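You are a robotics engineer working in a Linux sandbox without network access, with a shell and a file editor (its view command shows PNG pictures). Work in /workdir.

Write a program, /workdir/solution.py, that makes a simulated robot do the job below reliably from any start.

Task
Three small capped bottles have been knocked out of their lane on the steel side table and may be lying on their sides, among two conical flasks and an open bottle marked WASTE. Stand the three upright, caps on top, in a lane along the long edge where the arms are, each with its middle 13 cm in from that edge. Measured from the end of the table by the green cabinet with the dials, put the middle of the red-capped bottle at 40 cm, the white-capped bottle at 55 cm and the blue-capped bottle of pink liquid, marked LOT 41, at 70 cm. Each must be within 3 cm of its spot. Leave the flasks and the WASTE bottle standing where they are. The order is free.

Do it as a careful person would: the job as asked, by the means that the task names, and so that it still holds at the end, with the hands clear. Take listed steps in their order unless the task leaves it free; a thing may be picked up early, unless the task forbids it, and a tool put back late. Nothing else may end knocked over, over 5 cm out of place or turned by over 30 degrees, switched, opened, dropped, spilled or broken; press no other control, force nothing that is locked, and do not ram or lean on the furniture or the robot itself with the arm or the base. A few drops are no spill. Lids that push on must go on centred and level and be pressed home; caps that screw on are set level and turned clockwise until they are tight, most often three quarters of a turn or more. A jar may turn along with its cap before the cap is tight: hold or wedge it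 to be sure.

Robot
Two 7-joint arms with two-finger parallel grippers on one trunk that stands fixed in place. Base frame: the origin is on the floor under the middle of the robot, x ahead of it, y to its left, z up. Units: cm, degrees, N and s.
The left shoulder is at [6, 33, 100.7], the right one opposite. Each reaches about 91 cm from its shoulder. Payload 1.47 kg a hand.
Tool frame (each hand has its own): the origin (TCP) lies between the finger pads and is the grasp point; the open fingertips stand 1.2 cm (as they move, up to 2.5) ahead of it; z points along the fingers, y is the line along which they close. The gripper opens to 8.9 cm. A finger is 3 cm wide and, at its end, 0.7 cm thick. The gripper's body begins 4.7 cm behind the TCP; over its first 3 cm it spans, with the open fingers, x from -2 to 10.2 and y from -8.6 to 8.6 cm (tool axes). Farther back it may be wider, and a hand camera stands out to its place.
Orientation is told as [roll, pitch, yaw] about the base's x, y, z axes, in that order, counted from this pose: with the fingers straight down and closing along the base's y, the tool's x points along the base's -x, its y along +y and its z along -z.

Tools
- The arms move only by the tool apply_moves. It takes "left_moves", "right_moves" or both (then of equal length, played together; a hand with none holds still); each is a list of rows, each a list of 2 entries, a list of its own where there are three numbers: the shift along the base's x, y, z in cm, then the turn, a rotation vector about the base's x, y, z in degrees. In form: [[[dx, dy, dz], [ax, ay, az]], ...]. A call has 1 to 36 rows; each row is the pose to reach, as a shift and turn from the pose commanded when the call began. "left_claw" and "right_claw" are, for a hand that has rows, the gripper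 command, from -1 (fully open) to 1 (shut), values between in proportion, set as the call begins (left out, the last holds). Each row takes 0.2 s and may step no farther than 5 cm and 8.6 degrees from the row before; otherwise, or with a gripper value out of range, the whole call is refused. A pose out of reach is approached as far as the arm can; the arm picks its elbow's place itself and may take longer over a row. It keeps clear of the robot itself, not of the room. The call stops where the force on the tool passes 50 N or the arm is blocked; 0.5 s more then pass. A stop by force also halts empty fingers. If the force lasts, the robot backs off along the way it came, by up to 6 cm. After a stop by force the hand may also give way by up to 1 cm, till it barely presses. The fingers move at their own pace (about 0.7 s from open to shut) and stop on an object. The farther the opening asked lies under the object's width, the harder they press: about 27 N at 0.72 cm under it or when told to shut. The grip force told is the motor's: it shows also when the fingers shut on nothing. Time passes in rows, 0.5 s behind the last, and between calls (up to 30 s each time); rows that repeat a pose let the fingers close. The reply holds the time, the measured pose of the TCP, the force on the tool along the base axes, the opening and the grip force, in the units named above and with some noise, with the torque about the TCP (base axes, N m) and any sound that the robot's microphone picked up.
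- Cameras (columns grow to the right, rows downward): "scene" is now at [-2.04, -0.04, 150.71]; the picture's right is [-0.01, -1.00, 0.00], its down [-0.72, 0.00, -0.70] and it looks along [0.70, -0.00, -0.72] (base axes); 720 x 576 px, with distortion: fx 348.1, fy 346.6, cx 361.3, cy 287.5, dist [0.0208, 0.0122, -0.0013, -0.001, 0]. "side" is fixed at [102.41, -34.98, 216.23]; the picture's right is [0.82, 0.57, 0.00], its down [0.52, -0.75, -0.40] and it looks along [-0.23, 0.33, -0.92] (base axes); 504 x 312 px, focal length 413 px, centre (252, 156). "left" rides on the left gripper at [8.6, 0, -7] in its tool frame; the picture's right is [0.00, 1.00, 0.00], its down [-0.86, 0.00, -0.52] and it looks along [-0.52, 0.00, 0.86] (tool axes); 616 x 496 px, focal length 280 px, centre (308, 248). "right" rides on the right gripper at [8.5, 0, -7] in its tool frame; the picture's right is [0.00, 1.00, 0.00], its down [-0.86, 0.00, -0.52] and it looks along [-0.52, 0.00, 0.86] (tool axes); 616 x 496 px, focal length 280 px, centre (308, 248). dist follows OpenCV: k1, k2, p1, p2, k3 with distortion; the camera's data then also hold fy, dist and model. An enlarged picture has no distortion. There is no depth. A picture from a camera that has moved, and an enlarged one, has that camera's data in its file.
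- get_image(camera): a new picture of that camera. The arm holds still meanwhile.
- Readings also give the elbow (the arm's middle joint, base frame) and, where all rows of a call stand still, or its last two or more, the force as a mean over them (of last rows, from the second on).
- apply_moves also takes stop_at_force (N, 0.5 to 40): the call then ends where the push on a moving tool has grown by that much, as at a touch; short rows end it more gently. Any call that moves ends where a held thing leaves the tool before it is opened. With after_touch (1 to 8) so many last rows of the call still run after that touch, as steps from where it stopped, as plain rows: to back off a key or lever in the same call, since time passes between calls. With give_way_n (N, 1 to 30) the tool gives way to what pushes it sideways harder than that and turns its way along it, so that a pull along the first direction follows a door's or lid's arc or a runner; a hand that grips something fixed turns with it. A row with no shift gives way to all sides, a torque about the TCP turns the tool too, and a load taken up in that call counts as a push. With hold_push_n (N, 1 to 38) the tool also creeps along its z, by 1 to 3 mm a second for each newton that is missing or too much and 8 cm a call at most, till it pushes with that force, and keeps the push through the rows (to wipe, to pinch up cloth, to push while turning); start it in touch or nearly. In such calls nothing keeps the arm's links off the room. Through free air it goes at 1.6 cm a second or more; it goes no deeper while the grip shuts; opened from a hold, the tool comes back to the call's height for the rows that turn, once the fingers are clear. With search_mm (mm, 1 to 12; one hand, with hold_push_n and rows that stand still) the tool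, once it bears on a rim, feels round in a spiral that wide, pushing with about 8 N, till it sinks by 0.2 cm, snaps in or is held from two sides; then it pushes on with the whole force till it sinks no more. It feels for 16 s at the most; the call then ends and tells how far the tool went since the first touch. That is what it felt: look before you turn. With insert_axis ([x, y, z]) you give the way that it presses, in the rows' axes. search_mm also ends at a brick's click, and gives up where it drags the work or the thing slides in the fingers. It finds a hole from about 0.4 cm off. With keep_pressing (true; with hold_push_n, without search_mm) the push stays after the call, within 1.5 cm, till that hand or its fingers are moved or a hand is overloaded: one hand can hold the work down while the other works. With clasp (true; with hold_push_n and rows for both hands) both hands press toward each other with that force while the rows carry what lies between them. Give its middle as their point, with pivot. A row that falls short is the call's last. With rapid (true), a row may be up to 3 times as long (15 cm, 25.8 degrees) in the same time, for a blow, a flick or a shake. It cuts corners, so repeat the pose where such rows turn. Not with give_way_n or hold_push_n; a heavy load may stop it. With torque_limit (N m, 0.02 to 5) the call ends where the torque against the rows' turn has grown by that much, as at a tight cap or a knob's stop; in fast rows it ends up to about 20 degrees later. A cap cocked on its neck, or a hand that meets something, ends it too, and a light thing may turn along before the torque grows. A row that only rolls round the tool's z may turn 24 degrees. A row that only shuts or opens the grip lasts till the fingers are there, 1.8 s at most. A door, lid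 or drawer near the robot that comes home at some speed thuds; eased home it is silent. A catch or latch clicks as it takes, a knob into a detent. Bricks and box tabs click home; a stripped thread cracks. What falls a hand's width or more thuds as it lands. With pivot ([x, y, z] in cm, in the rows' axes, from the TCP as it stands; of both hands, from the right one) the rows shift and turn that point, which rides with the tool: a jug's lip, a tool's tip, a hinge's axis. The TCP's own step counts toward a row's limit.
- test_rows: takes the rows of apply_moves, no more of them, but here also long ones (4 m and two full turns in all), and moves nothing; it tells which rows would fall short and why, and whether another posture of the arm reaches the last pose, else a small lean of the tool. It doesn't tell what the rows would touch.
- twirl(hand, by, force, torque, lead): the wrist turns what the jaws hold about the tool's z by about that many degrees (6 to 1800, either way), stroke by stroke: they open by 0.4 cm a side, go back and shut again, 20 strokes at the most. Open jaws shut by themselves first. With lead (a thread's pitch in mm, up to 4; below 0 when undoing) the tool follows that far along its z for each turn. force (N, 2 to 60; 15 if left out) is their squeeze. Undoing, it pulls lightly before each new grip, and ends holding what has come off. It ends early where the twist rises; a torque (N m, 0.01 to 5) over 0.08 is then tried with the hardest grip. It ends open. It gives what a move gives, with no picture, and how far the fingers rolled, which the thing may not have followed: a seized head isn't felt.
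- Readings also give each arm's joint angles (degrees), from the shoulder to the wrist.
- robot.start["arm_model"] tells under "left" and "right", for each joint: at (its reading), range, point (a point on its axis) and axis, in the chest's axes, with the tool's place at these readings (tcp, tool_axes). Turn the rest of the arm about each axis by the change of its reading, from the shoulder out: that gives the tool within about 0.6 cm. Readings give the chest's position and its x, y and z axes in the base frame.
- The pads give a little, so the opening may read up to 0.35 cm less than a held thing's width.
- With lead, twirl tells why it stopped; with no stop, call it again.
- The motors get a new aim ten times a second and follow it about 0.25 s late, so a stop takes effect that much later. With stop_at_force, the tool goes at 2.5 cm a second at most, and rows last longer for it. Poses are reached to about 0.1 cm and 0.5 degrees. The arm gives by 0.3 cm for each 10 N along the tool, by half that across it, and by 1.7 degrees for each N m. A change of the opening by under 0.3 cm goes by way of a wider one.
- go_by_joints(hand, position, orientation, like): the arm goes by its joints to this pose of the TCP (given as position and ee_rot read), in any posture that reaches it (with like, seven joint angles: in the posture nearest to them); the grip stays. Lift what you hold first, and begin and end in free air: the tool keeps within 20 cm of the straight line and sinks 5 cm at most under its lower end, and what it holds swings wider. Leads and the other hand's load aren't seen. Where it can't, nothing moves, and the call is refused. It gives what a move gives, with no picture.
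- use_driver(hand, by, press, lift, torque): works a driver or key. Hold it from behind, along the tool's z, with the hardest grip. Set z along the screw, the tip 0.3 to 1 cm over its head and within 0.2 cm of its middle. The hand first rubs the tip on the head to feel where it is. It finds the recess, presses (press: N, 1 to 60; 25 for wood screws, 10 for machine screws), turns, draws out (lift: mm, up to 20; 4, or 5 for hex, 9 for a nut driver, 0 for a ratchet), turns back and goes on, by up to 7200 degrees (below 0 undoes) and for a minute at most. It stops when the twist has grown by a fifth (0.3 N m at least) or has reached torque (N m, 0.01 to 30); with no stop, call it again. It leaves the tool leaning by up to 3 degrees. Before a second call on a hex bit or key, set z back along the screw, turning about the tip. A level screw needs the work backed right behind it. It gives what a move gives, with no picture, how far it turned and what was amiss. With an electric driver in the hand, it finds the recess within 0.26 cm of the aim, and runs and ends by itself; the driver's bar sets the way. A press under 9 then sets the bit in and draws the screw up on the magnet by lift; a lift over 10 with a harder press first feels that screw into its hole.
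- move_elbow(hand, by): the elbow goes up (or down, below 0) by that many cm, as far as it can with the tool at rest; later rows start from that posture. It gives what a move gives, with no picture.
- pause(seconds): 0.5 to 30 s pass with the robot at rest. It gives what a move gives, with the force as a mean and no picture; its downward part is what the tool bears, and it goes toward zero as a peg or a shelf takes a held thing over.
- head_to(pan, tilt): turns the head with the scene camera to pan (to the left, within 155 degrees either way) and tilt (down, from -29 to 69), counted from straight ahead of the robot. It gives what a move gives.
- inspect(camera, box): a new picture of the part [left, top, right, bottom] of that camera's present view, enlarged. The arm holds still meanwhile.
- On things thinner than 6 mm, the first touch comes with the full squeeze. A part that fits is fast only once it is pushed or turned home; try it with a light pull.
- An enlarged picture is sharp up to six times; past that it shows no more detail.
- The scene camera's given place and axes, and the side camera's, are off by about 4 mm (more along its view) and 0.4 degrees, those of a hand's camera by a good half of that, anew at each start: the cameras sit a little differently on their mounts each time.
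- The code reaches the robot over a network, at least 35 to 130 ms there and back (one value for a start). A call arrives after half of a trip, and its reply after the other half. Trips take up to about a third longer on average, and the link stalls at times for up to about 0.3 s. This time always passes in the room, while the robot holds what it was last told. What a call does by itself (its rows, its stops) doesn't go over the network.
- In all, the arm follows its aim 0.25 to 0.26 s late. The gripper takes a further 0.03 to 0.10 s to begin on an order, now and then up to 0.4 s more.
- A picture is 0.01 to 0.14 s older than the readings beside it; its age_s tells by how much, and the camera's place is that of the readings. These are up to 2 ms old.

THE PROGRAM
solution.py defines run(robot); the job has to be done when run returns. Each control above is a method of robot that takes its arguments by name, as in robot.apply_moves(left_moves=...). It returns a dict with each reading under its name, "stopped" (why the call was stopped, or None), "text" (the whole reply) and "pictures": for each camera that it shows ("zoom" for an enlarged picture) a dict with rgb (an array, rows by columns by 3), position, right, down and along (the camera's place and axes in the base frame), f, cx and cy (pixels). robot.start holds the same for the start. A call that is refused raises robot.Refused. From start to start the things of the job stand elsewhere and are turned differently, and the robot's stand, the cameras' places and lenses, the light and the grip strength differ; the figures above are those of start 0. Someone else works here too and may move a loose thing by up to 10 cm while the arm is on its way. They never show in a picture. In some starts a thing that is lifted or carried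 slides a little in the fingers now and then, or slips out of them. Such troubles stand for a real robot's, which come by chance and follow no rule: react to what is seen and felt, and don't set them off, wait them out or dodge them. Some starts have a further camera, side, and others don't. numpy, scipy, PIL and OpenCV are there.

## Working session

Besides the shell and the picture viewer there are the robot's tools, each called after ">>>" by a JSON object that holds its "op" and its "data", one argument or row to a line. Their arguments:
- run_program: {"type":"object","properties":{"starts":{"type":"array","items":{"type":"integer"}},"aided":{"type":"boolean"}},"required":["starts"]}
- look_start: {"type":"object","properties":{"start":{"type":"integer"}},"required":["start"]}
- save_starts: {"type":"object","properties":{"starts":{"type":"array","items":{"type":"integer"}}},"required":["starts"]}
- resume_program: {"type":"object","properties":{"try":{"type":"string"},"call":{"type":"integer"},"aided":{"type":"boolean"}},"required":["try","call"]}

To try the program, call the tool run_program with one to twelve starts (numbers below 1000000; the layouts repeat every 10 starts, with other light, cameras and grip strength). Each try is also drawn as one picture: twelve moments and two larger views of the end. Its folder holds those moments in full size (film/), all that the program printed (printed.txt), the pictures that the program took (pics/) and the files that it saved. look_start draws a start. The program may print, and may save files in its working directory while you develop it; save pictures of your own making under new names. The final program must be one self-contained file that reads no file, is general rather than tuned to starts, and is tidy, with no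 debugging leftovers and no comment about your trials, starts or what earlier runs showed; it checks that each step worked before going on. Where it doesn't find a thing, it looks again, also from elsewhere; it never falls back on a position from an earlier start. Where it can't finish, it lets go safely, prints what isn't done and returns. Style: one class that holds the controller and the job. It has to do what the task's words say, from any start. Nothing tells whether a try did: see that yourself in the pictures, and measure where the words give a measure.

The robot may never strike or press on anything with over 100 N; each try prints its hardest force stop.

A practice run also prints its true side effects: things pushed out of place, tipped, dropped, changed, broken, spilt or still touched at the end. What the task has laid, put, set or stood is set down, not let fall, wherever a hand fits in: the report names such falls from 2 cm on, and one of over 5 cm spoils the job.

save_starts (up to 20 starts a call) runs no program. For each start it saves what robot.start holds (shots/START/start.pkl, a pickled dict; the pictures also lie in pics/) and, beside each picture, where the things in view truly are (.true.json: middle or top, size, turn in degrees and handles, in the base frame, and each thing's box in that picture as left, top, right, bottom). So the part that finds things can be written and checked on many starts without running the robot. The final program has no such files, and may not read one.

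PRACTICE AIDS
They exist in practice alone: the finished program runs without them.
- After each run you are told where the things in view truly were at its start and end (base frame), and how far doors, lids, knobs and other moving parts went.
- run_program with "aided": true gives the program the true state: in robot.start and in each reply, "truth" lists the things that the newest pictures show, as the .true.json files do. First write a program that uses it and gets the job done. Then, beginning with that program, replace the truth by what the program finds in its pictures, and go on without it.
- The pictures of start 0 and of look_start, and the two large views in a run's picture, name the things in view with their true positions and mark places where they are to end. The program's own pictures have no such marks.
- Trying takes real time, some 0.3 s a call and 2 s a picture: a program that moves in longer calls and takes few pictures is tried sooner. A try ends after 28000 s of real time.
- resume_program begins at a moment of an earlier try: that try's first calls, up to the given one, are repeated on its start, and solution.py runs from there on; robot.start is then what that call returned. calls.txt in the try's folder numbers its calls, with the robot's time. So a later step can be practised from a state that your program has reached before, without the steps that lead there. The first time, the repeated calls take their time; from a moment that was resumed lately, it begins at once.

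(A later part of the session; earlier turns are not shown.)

View /tmp/m_a.png

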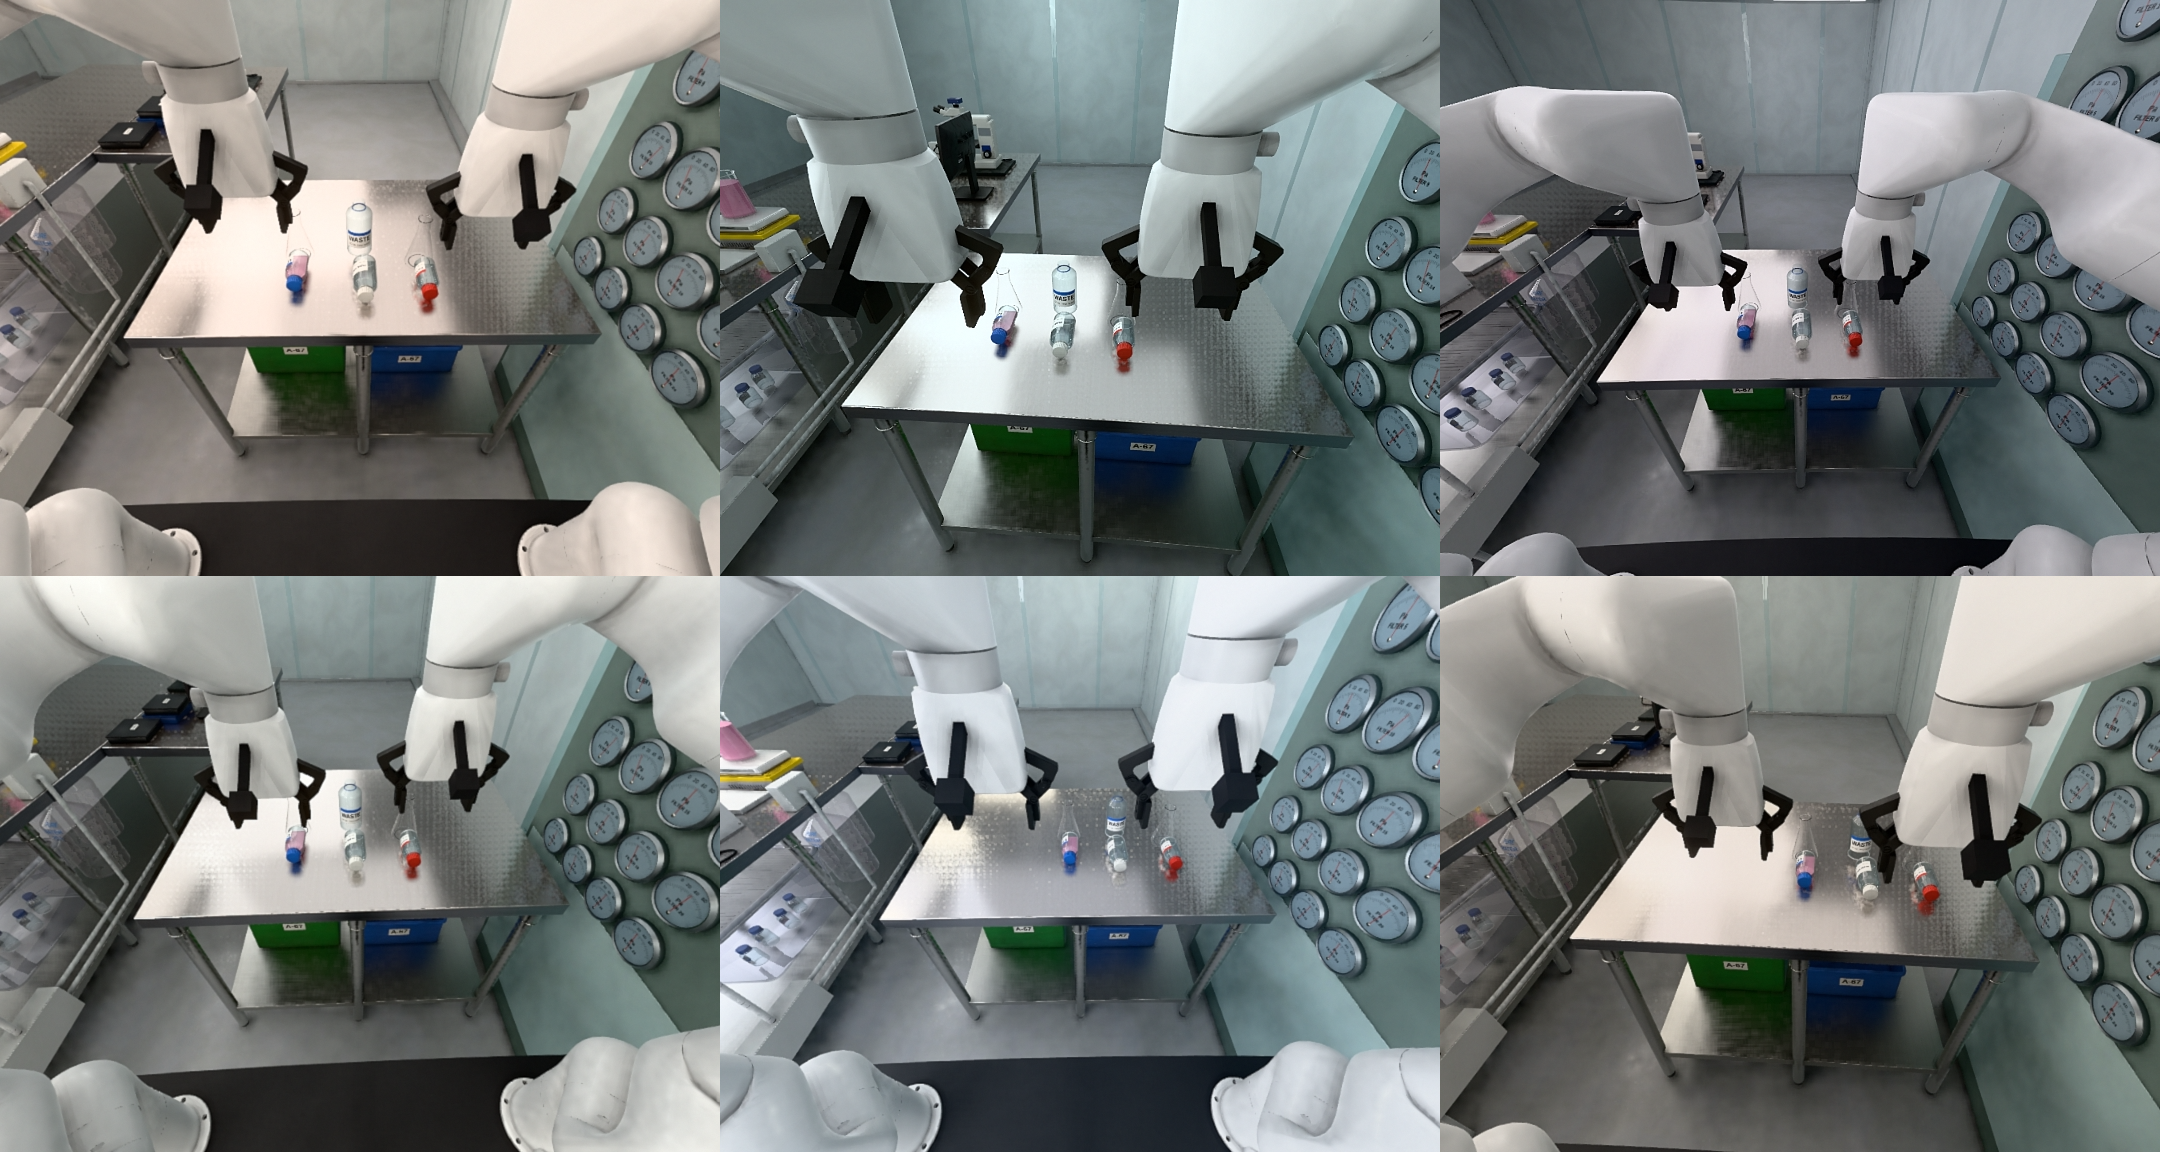

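View /tmp/m_b.png

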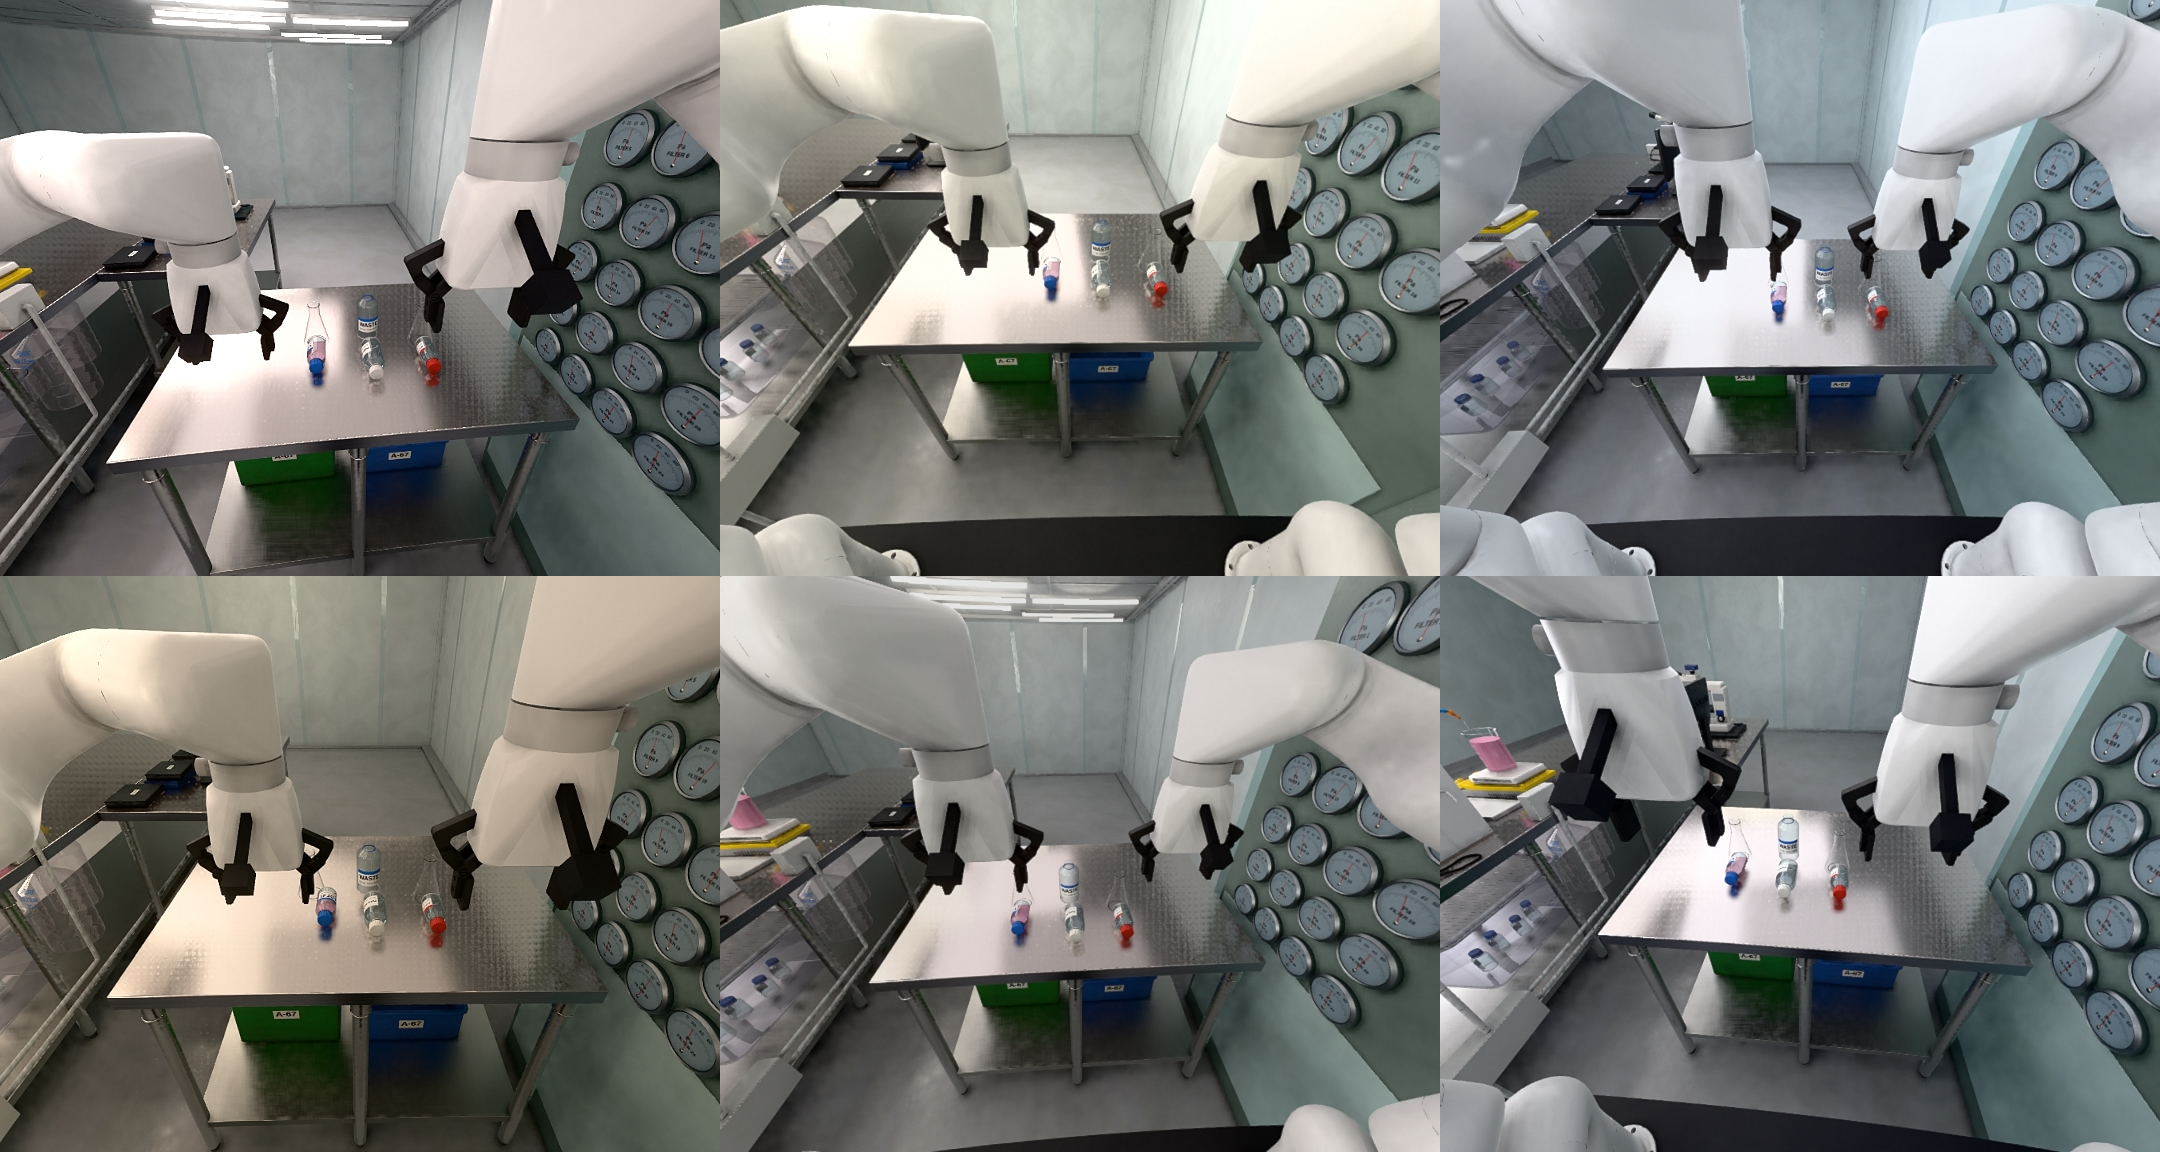

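```bash
cd /workdir; mkdir -p dev; cat > solution.py <<'EOF'
import numpy as np, pickle, time, os
from scipy.spatial.transform import Rotation as Rot
R0=np.diag([-1.,1,-1])
def run(robot):
    st=robot.start
    print(os.getcwd(), os.cpu_count(), [a for a in dir(robot) if not a.startswith('_')])
    cmd={h:(np.array(st[h+'_position']),Rot.from_euler('xyz',st[h+'_ee_rot'],degrees=True).as_matrix()@R0) for h in('left','right')}
    def rows(h,p,R):
        p0,Ra=cmd[h]
        rv=Rot.from_matrix(R@Ra.T).as_rotvec(degrees=True); d=np.array(p)-p0
        n=int(max(np.linalg.norm(d)/3.5,np.linalg.norm(rv)/7))+1
        return [[(d*k/n).tolist(),(rv*k/n).tolist()] for k in range(1,n+1)]
    def go(h,p,R):
        rw=rows(h,p,R)
        t=robot.test_rows(**{h+'_moves':rw}); print('TEST',{k:v for k,v in t.items() if k!='pictures'})
        t0=time.time()
        r=robot.apply_moves(**{h+'_moves':rw}); cmd[h]=(np.array(p,float),R)
        print(time.time()-t0,list(r.keys()),list(r['pictures'].keys())); print(r['text'])
    def ori(pitch,yaw=0): return Rot.from_euler('xyz',[0,pitch,yaw],degrees=True).as_matrix()@R0
    t0=time.time()
    r=robot.inspect(camera='scene',box=[260,180,460,340]); print(time.time()-t0,r['text'],{k:(v if k!='rgb' else v.shape) for k,v in r['pictures']['zoom'].items()})
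    go('right',[58,-17,110],ori(0))
    r=robot.get_image(camera='right')
    r=robot.inspect(camera='right',box=[208,130,408,400]);print({k:(v if k!='rgb' else v.shape) for k,v in r['pictures']['zoom'].items()})
    go('right',[55,-2,100],ori(-25))
    r=robot.get_image(camera='right')
    r=robot.get_image(camera='side')
    r=robot.inspect(camera='side',box=[100,60,340,260])
    r=robot.get_image(camera='left')
    t=robot.test_rows(right_moves=[[[60,0,0],[0,0,0]]]); print(t)
    t=robot.test_rows(right_moves=[[[0,0,0],[0,0,90]],[[0,0,0],[0,0,179]]]); print(t)
    t=robot.test_rows(right_moves=[[[0,0,0],[0,0,-90]],[[0,0,0],[0,0,-179]]]); print(t)
EOF
```

```text
(no output)
```

>>> {"op": "run_program", "data": {
  "starts": [0],
  "aided": true
}}

```text
start 0: the program ran to its end; ended at 5 s after 14 calls; force stops 0; side effects: none; picture: runs/002_start0/film.png
truly, at the start (base frame, cm): pure water bottle middle [62.9, -1.6, 88.1], turned 91.0 degrees; side table top top [85.0, 0.0, 85.0], turned 180.0 degrees; sample bottle middle [66.4, 16.5, 87.8], turned 90.0 degrees; standard bottle middle [63.1, -17.6, 87.8], turned 90.0 degrees; bottle cap middle [58.1, -17.6, 87.8], turned 90.0 degrees; bottle cap middle [57.1, -1.6, 88.1], turned 91.0 degrees; bottle cap middle [61.4, 16.5, 87.8], turned 90.0 degrees
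truly, at the end (base frame, cm): pure water bottle middle [62.9, -1.6, 88.1], turned 91.0 degrees; side table top top [85.0, 0.0, 85.0], turned 180.0 degrees; sample bottle middle [66.4, 16.5, 87.8], turned 90.0 degrees; standard bottle middle [63.1, -17.6, 87.8], turned 90.0 degrees; bottle cap middle [57.1, -1.6, 88.1], turned 91.0 degrees; bottle cap middle [58.1, -17.6, 87.8], turned 90.0 degrees; bottle cap middle [61.4, 16.5, 87.8], turned 90.0 degrees; waste bottle middle [78.5, -0.1, 93.1], turned -88.0 degrees; conical flask middle [72.9, -17.0, 92.2], turned 180.0 degrees; conical flask middle [76.2, 17.0, 92.2], turned 180.0 degrees
.2]}, {'name': 'bottle cap', 'centre': [57.1, -1.6, 88.1], 'size': [3.9, 3.9, 1.9], 'yaw': 91.0, 'tilt': 90, 'foot_top_z': [85.4, 90.8]}, {'name': 'bottle cap', 'centre': [58.1, -17.6, 87.8], 'size': [3.9, 3.9, 1.9], 'yaw': 90.0, 'tilt': 90, 'foot_top_z': [85.4, 90.2]}, {'name': 'bottle cap', 'centre': [61.4, 16.5, 87.8], 'size': [3.9, 3.9, 1.9], 'yaw': 90.0, 'tilt': 90, 'foot_top_z': [85.4, 90.1]}, {'name': 'waste bottle', 'centre': [78.5, -0.1, 93.1], 'size': [7.2, 7.2, 16.3], 'yaw': -88.0, 'tilt': 0, 'foot_top_z': [85.0, 101.3]}, {'name': 'conical flask', 'centre': [72.9, -17.0, 92.2], 'size': [8.4, 8.4, 14.5], 'yaw': 180.0, 'tilt': 0, 'foot_top_z': [85.0, 99.5]}, {'name': 'conical flask', 'centre': [76.2, 17.0, 92.2], 'size': [8.4, 8.4, 14.5], 'yaw': 180.0, 'tilt': 0, 'foot_top_z': [85.0, 99.5]}], 'pictures': {}}
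{'stopped': None, 'text': 'right hand would fall short: row 2 (row 2: the arm is stretched; short by 0.2 cm and 59.0 degrees; another posture of the arm reaches the last pose)', 'right hand would fall short': 'row 2 (row 2: the arm is stretched; short by 0.2 cm and 59.0 degrees; another posture of the arm reaches the last pose)', 'truth': [{'name': 'pure water bottle', 'centre': [62.9, -1.6, 88.1], 'size': [6.2, 6.2, 12.8], 'yaw': 91.0, 'tilt': 90, 'foot_top_z': [83.7, 92.5]}, {'name': 'side table top', 'top': [85.0, 0.0, 85.0], 'size': [64.0, 100.0], 'yaw': 180.0}, {'name': 'sample bottle', 'centre': [66.4, 16.5, 87.8], 'size': [5.6, 5.6, 11.3], 'yaw': 90.0, 'tilt': 90, 'foot_top_z': [84.4, 91.2]}, {'name': 'standard bottle', 'centre': [63.1, -17.6, 87.8], 'size': [5.6, 5.6, 11.3], 'yaw': 90.0, 'tilt': 90, 'foot_top_z': [84.4, 91.2]}, {'name': 'bottle cap', 'centre': [57.1, -1.6, 88.1], 'size': [3.9, 3.9, 1.9], 'yaw': 91.0, 'tilt': 90, 'foot_top_z': [85.4, 90.8]}, {'name': 'bottle cap', 'centre': [58.1, -17.6, 87.8], 'size': [3.9, 3.9, 1.9], 'yaw': 90.0, 'tilt': 90, 'foot_top_z': [85.4, 90.2]}, {'name': 'bottle cap', 'centre': [61.4, 16.5, 87.8], 'size': [3.9, 3.9, 1.9], 'yaw': 90.0, 'tilt': 90, 'foot_top_z': [85.4, 90.1]}, {'name': 'waste bottle', 'centre': [78.5, -0.1, 93.1], 'size': [7.2, 7.2, 16.3], 'yaw': -88.0, 'tilt': 0, 'foot_top_z': [85.0, 101.3]}, {'name': 'conical flask', 'centre': [72.9, -17.0, 92.2], 'size': [8.4, 8.4, 14.5], 'yaw': 180.0, 'tilt': 0, 'foot_top_z': [85.0, 99.5]}, {'name': 'conical flask', 'centre': [76.2, 17.0, 92.2], 'size': [8.4, 8.4, 14.5], 'yaw': 180.0, 'tilt': 0, 'foot_top_z': [85.0, 99.5]}], 'pictures': {}}
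```

```bash
cd /workdir; ls -R runs/002_start0 | head -80; cut -c1-420 runs/002_start0/printed.txt; cat runs/002_start0/calls.txt | cut -c1-200
```

```text
runs/002_start0:
calls.txt
film
film.png
pics
printed.txt
solution.py

runs/002_start0/film:
00_0s.png
01_0s.png
02_0s.png
03_5s.png
04_5s.png
05_5s.png
06_5s.png
07_5s.png
08_5s.png
09_5s.png
10_5s.png
11_5s.png

runs/002_start0/pics:
000_left.json
000_left.png
000_right.json
000_right.png
000_scene.json
000_scene.png
000_side.json
000_side.png
001_zoom.json
001_zoom.png
004_right.json
004_right.png
005_zoom.json
005_zoom.png
008_right.json
008_right.png
009_side.json
009_side.png
011_zoom.json
011_zoom.png
012_left.json
012_left.png
/workdir/runs/002_start0 2 ['Refused', 'start']
2.646965980529785 3.61 times; it has an f, cx and cy of its own {'position': array([-2.0400e+00, -4.0000e-02,  1.5071e+02]), 'right': array([-0.0052, -1.    ,  0.    ]), 'down': array([-0.7162,  0.0037, -0.6979]), 'along': array([ 0.6979, -0.0036, -0.7162]), 'f': 1256.0, 'cx': 364.2, 'cy': 388.1, 'age_s': 0.033, 'rgb': (579, 720, 3)}
TEST {'stopped': None, 'text': 'every row is in reach', 'every row is in reach': '', 'truth': [{'name': 'pure water bottle', 'centre': [62.9, -1.6, 88.1], 'size': [6.2, 6.2, 12.8], 'yaw': 91.0, 'tilt': 90, 'foot_top_z': [83.7, 92.5]}, {'name': 'side table top', 'top': [85.0, 0.0, 85.0], 'size': [64.0, 100.0], 'yaw': 180.0}, {'name': 'sample bottle', 'centre': [66.4, 16.5, 87.8], 'size': [5.6, 5.6, 11.3], 'yaw': 90.0,
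1.3652539253234863 ['stopped', 'text', 'time', 'left_position', 'left_ee_rot', 'left_force', 'left_moment', 'left_width', 'left_finger_force', 'left_joint angles', 'left_elbow', 'right_position', 'right_ee_rot', 'right_force', 'right_moment', 'right_width', 'right_finger_force', 'right_joint angles', 'right_elbow', "right joints allow a turn about the tool's z of", 'chest position', 'chest axes', 'head pan, tilt', 't
time: 3.0
left_position: [36.46, 14.32, 124.18]
left_ee_rot: [0.0, 0.0, 0.0]
left_force: [-0.1, -0.4, 0.7]
left_moment: [0.0, -0.02, -0.02]
left_width: 8.88
left_finger_force: 0.1
left_joint angles: [53.9, -14.3, -16.9, 84.5, -4.4, 109.2, -144.0]
left_elbow: [5.83, 35.32, 130.11]
right_position: [57.98, -17.02, 110.14]
right_ee_rot: [0.0, 0.0, 0.0]
right_force: [-0.4, -0.7, 0.3]
right_moment: [-0.02, -0.01, 0.01]
right_width: 8.86
right_finger_force: 0.1
right_joint angles: [50.9, 18.4, -43.2, 76.5, 12.4, 89.9, -170.8]
right_elbow: [16.84, -25.47, 127.51]
right joints allow a turn about the tool's z of: [360.0, 0.0]
chest position: [-0.01, 0.01, 100.71]
chest axes: [[1.0, 0.0, 0.0], [0.0, 1.0, 0.0], [0.0, 0.0, 1.0]]
head pan, tilt: [-0.3, 45.7]
{'position': array([ 49.41, -17.01, 117.25]), 'right': array([ 0.0018,  1.    , -0.001 ]), 'down': array([ 0.8554, -0.0011,  0.518 ]), 'along': array([ 0.518 , -0.0018, -0.8554]), 'f': 514.5, 'cx': 308.0, 'cy': 216.8, 'age_s': 0.039, 'rgb': (496, 616, 3)}
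TEST {'stopped': None, 'text': 'every row is in reach', 'every row is in reach': '', 'truth': [{'name': 'pure water bottle', 'centre': [62.9, -1.6, 88.1], 'size': [6.2, 6.2, 12.8], 'yaw': 91.0, 'tilt': 90, 'foot_top_z': [83.7, 92.5]}, {'name': 'side table top', 'top': [85.0, 0.0, 85.0], 'size': [64.0, 100.0], 'yaw': 180.0}, {'name': 'sample bottle', 'centre': [66.4, 16.5, 87.8], 'size': [5.6, 5.6, 11.3], 'yaw': 90.0,
0.8957345485687256 ['stopped', 'text', 'time', 'left_position', 'left_ee_rot', 'left_force', 'left_moment', 'left_width', 'left_finger_force', 'left_joint angles', 'left_elbow', 'right_position', 'right_ee_rot', 'right_force', 'right_moment', 'right_width', 'right_finger_force', 'right_joint angles', 'right_elbow', "right joints allow a turn about the tool's z of", 'chest position', 'chest axes', 'head pan, tilt', 't
time: 4.9
left_position: [36.46, 14.32, 124.18]
left_ee_rot: [0.0, 0.0, 0.0]
left_force: [-0.4, 0.1, 0.3]
left_moment: [-0.02, 0.03, 0.0]
left_width: 8.88
left_finger_force: 0.0
left_joint angles: [53.9, -14.3, -16.9, 84.5, -4.4, 109.2, -144.0]
left_elbow: [5.83, 35.32, 130.11]
right_position: [54.98, -2.01, 100.14]
right_ee_rot: [0.1, -24.9, -0.3]
right_force: [0.6, -0.3, 1.4]
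right_moment: [-0.03, 0.02, -0.01]
right_width: 8.86
right_finger_force: 0.0
right_joint angles: [76.7, 8.2, -42.1, 111.4, -13.1, 42.8, -135.7]
right_elbow: [11.41, -26.01, 129.32]
right joints allow a turn about the tool's z of: [360.0, -40.0]
chest position: [0.0, 0.01, 100.71]
chest axes: [[1.0, 0.0, -0.0001], [0.0, 1.0, 0.0], [0.0001, 0.0, 1.0]]
head pan, tilt: [-0.3, 45.7]
{'stopped': None, 'text': 'right hand would fall short: row 1 (row 1: the arm is stretched; short by 36.9 cm and 0.0 degrees; no clear posture reaches the last pose from here)', 'right hand would fall short': 'row 1 (row 1: the arm is stretched; short by 36.9 cm and 0.0 degrees; no clear posture reaches the last pose from here)', 'truth': [{'name': 'pure water bottle', 'centre': [62.9, -1.6, 88.1], 'size': [6.2, 6.2,
{'stopped': None, 'text': 'right hand would fall short: row 1, 2 (row 1: joint 7 at its end (1 is at the shoulder); short by 0.0 cm and 21.0 degrees; another posture of the arm reaches the last pose)', 'right hand would fall short': 'row 1, 2 (row 1: joint 7 at its end (1 is at the shoulder); short by 0.0 cm and 21.0 degrees; another posture of the arm reaches the last pose)', 'truth': [{'name': 'pure water bottle', 
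{'stopped': None, 'text': 'right hand would fall short: row 2 (row 2: the arm is stretched; short by 0.2 cm and 59.0 degrees; another posture of the arm reaches the last pose)', 'right hand would fall short': 'row 2 (row 2: the arm is stretched; short by 0.2 cm and 59.0 degrees; another posture of the arm reaches the last pose)', 'truth': [{'name': 'pure water bottle', 'centre': [62.9, -1.6, 88.1], 'size': [6.2, 6.2,
1 0.1 s inspect
2 0.1 s test_rows
3 3.0 s apply_moves
4 3.1 s get_image
5 3.1 s inspect
6 3.2 s test_rows
7 4.9 s apply_moves
8 5.0 s get_image
9 5.0 s get_image
10 5.1 s inspect
11 5.1 s get_image
12 5.2 s test_rows
13 5.2 s test_rows
14 5.3 s test_rows
```

```bash
cd /workdir; cat > dev/mont.py <<'EOF'
import sys
from PIL import Image
out=sys.argv[1]; cols=int(sys.argv[2]); fs=sys.argv[3:]
ims=[Image.open(f).convert('RGB') for f in fs]
w=max(i.width for i in ims); h=max(i.height for i in ims)
W=Image.new('RGB',(w*cols,h*((len(ims)+cols-1)//cols)))
for k,i in enumerate(ims): W.paste(i,((k%cols)*w,(k//cols)*h))
W.save(out)
EOF
cd runs/002_start0/pics; python3 /workdir/dev/mont.py /tmp/a.png 2 001_zoom.png 004_right.png 005_zoom.png 008_right.png
```

```text
(no output)
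```

View /tmp/a.png

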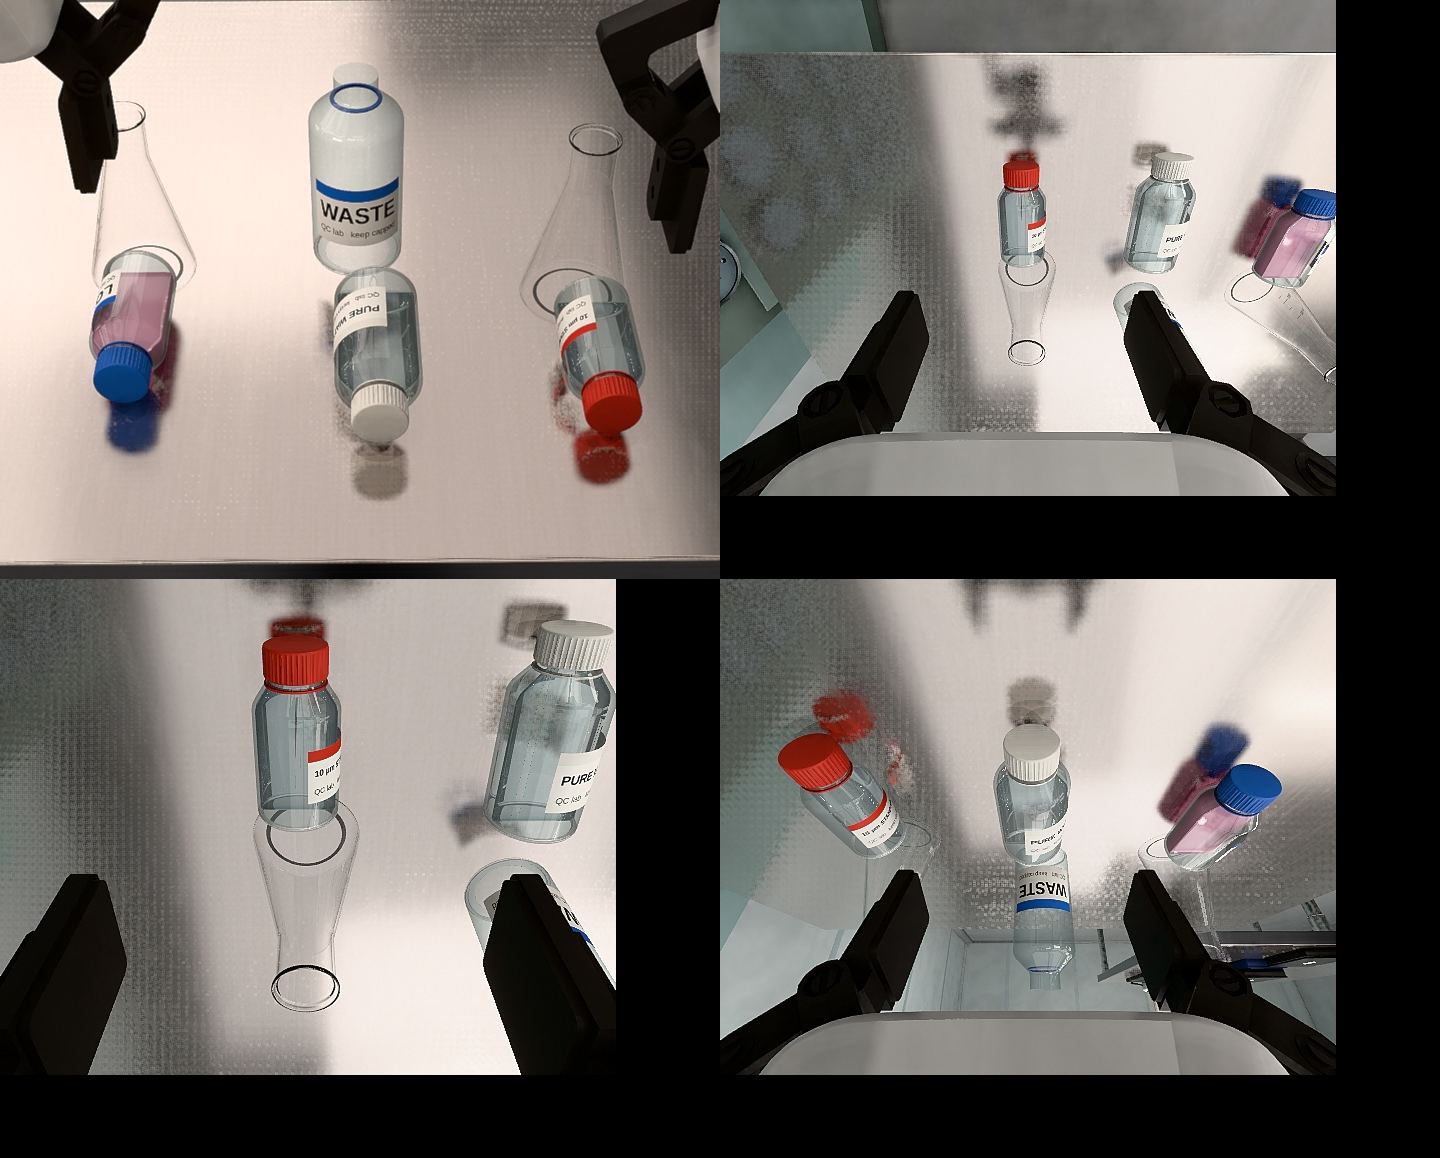

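```bash
cd /workdir; cat > dev/base.py <<'EOF'
import numpy as np, pickle, time, os
from scipy.spatial.transform import Rotation as Rot
R0=np.diag([-1.,1,-1])
def frame(z,x):
    z=np.array(z,float); z/=np.linalg.norm(z); x=np.array(x,float); x=x-z*(x@z); x/=np.linalg.norm(x)
    return np.stack([x,np.cross(z,x),z],1)
def aim(az,el,up=1):
    a,e=np.radians([az,el]); return frame([np.cos(a)*np.cos(e),np.sin(a)*np.cos(e),-np.sin(e)],up*np.array([np.cos(a)*np.sin(e),np.sin(a)*np.sin(e),np.cos(e)]))
class B:
    def __init__(s,robot):
        s.robot=robot; st=robot.start; s.n=0; s.last=st
        s.cmd={h:(np.array(st[h+'_position']),Rot.from_euler('xyz',st[h+'_ee_rot'],degrees=True).as_matrix()@R0) for h in('left','right')}
    def rows(s,h,way,step=3.5,turn=7):
        p0,Ra=s.cmd[h]; out=[]; pp,Rp=p0,Ra
        for p,R in way:
            p=np.array(p,float)
            rv=Rot.from_matrix(R@Rp.T).as_rotvec(degrees=True); d=p-pp
            n=int(max(np.linalg.norm(d)/step,np.linalg.norm(rv)/turn))+1
            out+=[(pp+d*k/n,Rot.from_rotvec(rv*k/n,degrees=True).as_matrix()@Rp) for k in range(1,n+1)]
            pp,Rp=p,R
        return out
    def rel(s,h,poses):
        p0,Ra=s.cmd[h]
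        return [[(np.array(p)-p0).tolist(),Rot.from_matrix(R@Ra.T).as_rotvec(degrees=True).tolist()] for p,R in poses]
    def test(s,h,way):
        return s.robot.test_rows(**{h+'_moves':s.rel(h,way)})['text']
    def show(s,h,r):
        print('  t',r['time'],h,r[h+'_position'],r[h+'_ee_rot'],'F',r[h+'_force'],'M',r[h+'_moment'],'w',r[h+'_width'],r[h+'_finger_force'],'J',r[h+'_joint angles'],'E',r[h+'_elbow'],r['stopped'],[l for l in r['text'].split('\n') if not l.startswith(('left','right','time','chest','head'))])
    def go(s,h,way,claw=None,step=3.5,turn=7,**kw):
        ps=s.rows(h,way,step,turn)
        for i in range(0,len(ps),36):
            a={h+'_moves':s.rel(h,ps[i:i+36])}
            if claw is not None: a[h+'_claw']=claw
            r=s.robot.apply_moves(**a,**kw); s.cmd[h]=ps[i:i+36][-1]; s.last=r
            s.show(h,r)
            if r['stopped']:
                s.cmd[h]=(np.array(r[h+'_position']),Rot.from_euler('xyz',r[h+'_ee_rot'],degrees=True).as_matrix()@R0)
                return False
        return True
    def pic(s,cam,box=None,tag=''):
        r=s.robot.inspect(camera=cam,box=box) if box else s.robot.get_image(camera=cam)
        p=dict(r['pictures']['zoom' if box else cam]); p['truth']=r.get('truth'); p['cam']=cam
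        p['state']={k:v for k,v in s.last.items() if k not in('pictures','truth','arm_model')}
        pickle.dump(p,open(f'v{s.n:03d}_{cam}_{tag}.pkl','wb')); s.n+=1
        return p
EOF
cp dev/base.py solution.py; cat >> solution.py <<'EOF'
def run(robot):
    b=B(robot)
    for h,sg in(('right',-1),('left',1)):
        way=[([40,sg*25,120],frame([0.3,0,-1],[0,-sg,0])),([48,sg*32,114],aim(-sg*30,45))]
        print(b.test(h,way))
        b.go(h,way)
    for c in('scene','left','right','side'): b.pic(c)
    r=robot.head_to(pan=-60,tilt=40); print(r['text'],list(r['pictures'])); b.pic('scene')
    robot.head_to(pan=60,tilt=40); b.pic('scene')
    robot.head_to(pan=0,tilt=42)
    b.go('right',[([42,0,112],frame([0,1,0],[1,0,1]))])
    b.pic('scene',[280,150,580,390])
    b.go('right',[([42,0,112],frame([0,1,0],[-1,0,1]))])
    b.pic('scene',[280,150,580,390])
    b.go('right',[b.cmd['right']]*3,claw=-0.26)
    b.pic('scene',[280,150,580,390])
    b.go('right',[b.cmd['right']]*3,claw=-0.7)
    b.pic('scene',[280,150,580,390])
EOF
```

```text
(no output)
```

>>> {"op": "run_program", "data": {
  "starts": [5],
  "aided": true
}}

```text
start 5: the program ran to its end; ended at 26 s after 21 calls; force stops 0; side effects: none; picture: runs/003_start5/film.png
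truly, at the start (base frame, cm): pure water bottle middle [75.3, -14.0, 88.1], turned 91.0 degrees; side table top top [90.0, 5.0, 85.0], turned -180.0 degrees; sample bottle middle [78.8, 3.8, 87.7], turned 88.0 degrees; standard bottle middle [75.5, -30.2, 87.8], turned 90.0 degrees
truly, at the end (base frame, cm): pure water bottle middle [75.3, -14.0, 88.1], turned 91.0 degrees; side table top top [90.0, 5.0, 85.0], turned -180.0 degrees; sample bottle middle [78.8, 3.8, 87.7], turned 88.0 degrees; standard bottle middle [75.5, -30.2, 87.8], turned 90.0 degrees; bottle cap middle [69.5, -14.0, 88.1], turned 91.0 degrees; bottle cap middle [73.8, 3.8, 87.7], turned 88.0 degrees
every row is in reach
  t 5.4 right [47.97, -32.02, 114.06] [0.0, 45.0, -150.0] F [-0.2, -0.2, 0.5] M [0.01, -0.02, 0.0] w 8.87 0.1 J [7.4, -38.8, -12.6, 139.0, 24.0, 43.4, -47.6] E [-8.2, -36.23, 126.87] None []
every row is in reach
  t 10.8 left [48.07, 32.02, 113.96] [0.3, 45.1, 150.3] F [0.2, 0.0, 0.7] M [-0.01, 0.01, 0.02] w 8.89 0.0 J [12.9, -39.7, -16.9, 139.4, 19.3, 41.9, -43.9] E [-8.03, 37.93, 126.28] None []
time: 12.8
left_position: [48.08, 31.99, 113.96]
left_ee_rot: [0.1, 45.1, 150.1]
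left_force: [0.8, -0.6, -0.2]
left_moment: [0.01, -0.02, 0.01]
left_width: 8.89
left_finger_force: 0.1
left_joint angles: [12.9, -39.7, -16.8, 139.5, 19.3, 41.7, -44.0]
left_elbow: [-8.35, 38.0, 126.41]
right_position: [47.97, -32.0, 114.07]
right_ee_rot: [0.2, 45.0, -149.8]
right_force: [0.4, 0.2, 0.8]
right_moment: [-0.01, 0.02, 0.02]
right_width: 8.87
right_finger_force: 0.1
right_joint angles: [7.3, -38.9, -12.6, 139.0, 23.9, 43.4, -47.6]
right_elbow: [-8.2, -36.23, 126.87]
chest position: [0.0, -0.01, 100.7]
chest axes: [[1.0, 0.0, 0.0], [0.0, 1.0, 0.0], [0.0, 0.0, 1.0]]
head pan, tilt: [-59.9, 40.1] []
  t 19.9 right [42.1, 0.06, 112.09] [-90.2, 44.9, 179.6] F [0.2, 0.4, 0.0] M [-0.04, 0.02, -0.03] w 8.87 0.0 J [52.9, -15.2, -33.8, 138.1, 95.6, 68.9, -82.9] E [6.26, -37.4, 130.0] None []
  t 23.1 right [41.98, -0.01, 111.99] [89.7, 44.8, -0.3] F [-0.3, 0.9, 0.5] M [0.02, 0.01, -0.01] w 8.87 0.1 J [48.9, -14.8, -30.4, 138.3, 95.6, 69.9, -172.9] E [5.8, -37.1, 130.17] None []
  t 24.5 right [41.98, -0.01, 111.99] [89.7, 44.9, -0.3] F [0.2, -0.7, 0.3] M [-0.01, -0.02, -0.03] w 5.62 0.2 J [48.9, -14.8, -30.4, 138.3, 95.6, 69.9, -172.8] E [5.8, -37.1, 130.17] None []
  t 26.1 right [41.98, -0.01, 111.98] [89.7, 44.9, -0.3] F [-0.7, -0.1, -0.5] M [-0.03, 0.0, 0.02] w 7.61 0.1 J [48.9, -14.8, -30.4, 138.3, 95.6, 69.9, -172.8] E [5.8, -37.1, 130.17] None []
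```

```bash
cd /workdir; cat > dev/util.py <<'EOF'
import numpy as np, cv2, pickle, glob
from PIL import Image
from scipy.spatial.transform import Rotation as Rot
R0=np.diag([-1.,1,-1])
def load(f): return pickle.load(open(f,'rb'))
def proj(p,P):
    P=np.asarray(P,float)-p['position']
    z=P@p['along']; x=P@p['right']/z; y=P@p['down']/z
    if 'dist' in p:
        k1,k2,p1,p2,k3=p['dist']; r2=x*x+y*y; g=1+k1*r2+k2*r2**2+k3*r2**3
        x,y=x*g+2*p1*x*y+p2*(r2+2*x*x),y*g+p1*(r2+2*y*y)+2*p2*x*y
    return np.stack([p['cx']+p['f']*x,p['cy']+p.get('fy',p['f'])*y],-1)
def ray(p,uv):
    uv=np.asarray(uv,float)
    K=np.array([[p['f'],0,p['cx']],[0,p.get('fy',p['f']),p['cy']],[0,0,1]])
    n=cv2.undistortPoints(uv.reshape(-1,1,2),K,np.array(p.get('dist',np.zeros(5)))).reshape(uv.shape)
    return n[...,:1]*p['right']+n[...,1:]*p['down']+p['along']
def hit(p,uv,z):
    d=ray(p,uv); return p['position']+d*((z-p['position'][2])/d[...,2:])
def mont(ims,cols,out,scale=1):
    ims=[cv2.resize(i,None,fx=scale,fy=scale,interpolation=cv2.INTER_AREA) if scale!=1 else i for i in ims]
    ims=[Image.fromarray(i) for i in ims]
    w=max(i.width for i in ims); h=max(i.height for i in ims)
    W=Image.new('RGB',(w*cols,h*((len(ims)+cols-1)//cols)))
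    for k,i in enumerate(ims): W.paste(i,((k%cols)*w,(k//cols)*h))
    W.save(out)
def pose(st,h): return np.array(st[h+'_position']),Rot.from_euler('xyz',st[h+'_ee_rot'],degrees=True).as_matrix()@R0
def line(im,p,A,B,col,n=12):
    q=proj(p,np.linspace(A,B,n)); cv2.polylines(im,[np.round(q*16).astype(np.int32)],False,col,1,cv2.LINE_AA,4)
EOF
python3 - <<'EOF'
import sys; sys.path.insert(0,'dev')
from util import *
fs=sorted(glob.glob('runs/003_start5/v*.pkl')); ps=[load(f) for f in fs]
mont([p['rgb'] for p in ps[:6]],3,'/tmp/a.png',0.9)
ims=[]
for k,p in enumerate(ps[6:9]):
    t,R=pose(p['state'],'right')
    # rectify onto tool plane
    ax=0 if k==0 else 1
    zz,aa=np.meshgrid(np.arange(-32,5,0.04),np.arange(13,-11,-0.04))
    P=t+zz[...,None]*R[:,2]+aa[...,None]*R[:,ax]
    q=proj(p,P).astype(np.float32); im=cv2.remap(p['rgb'],q[...,0],q[...,1],cv2.INTER_CUBIC)
    im=(255*(im/255.)**0.6).astype(np.uint8)
    for z in range(-30,5,5): cv2.line(im,(int((z+32)*25),0),(int((z+32)*25),600),(255,0,0) if z else (0,255,0),1)
    for a in range(-10,13,5): cv2.line(im,(0,int((13-a)*25)),(925,int((13-a)*25)),(255,0,0) if a else (0,255,0),1)
    ims.append(im)
mont(ims,2,'/tmp/b.png',0.9)
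EOF
```

```text
(no output)
```

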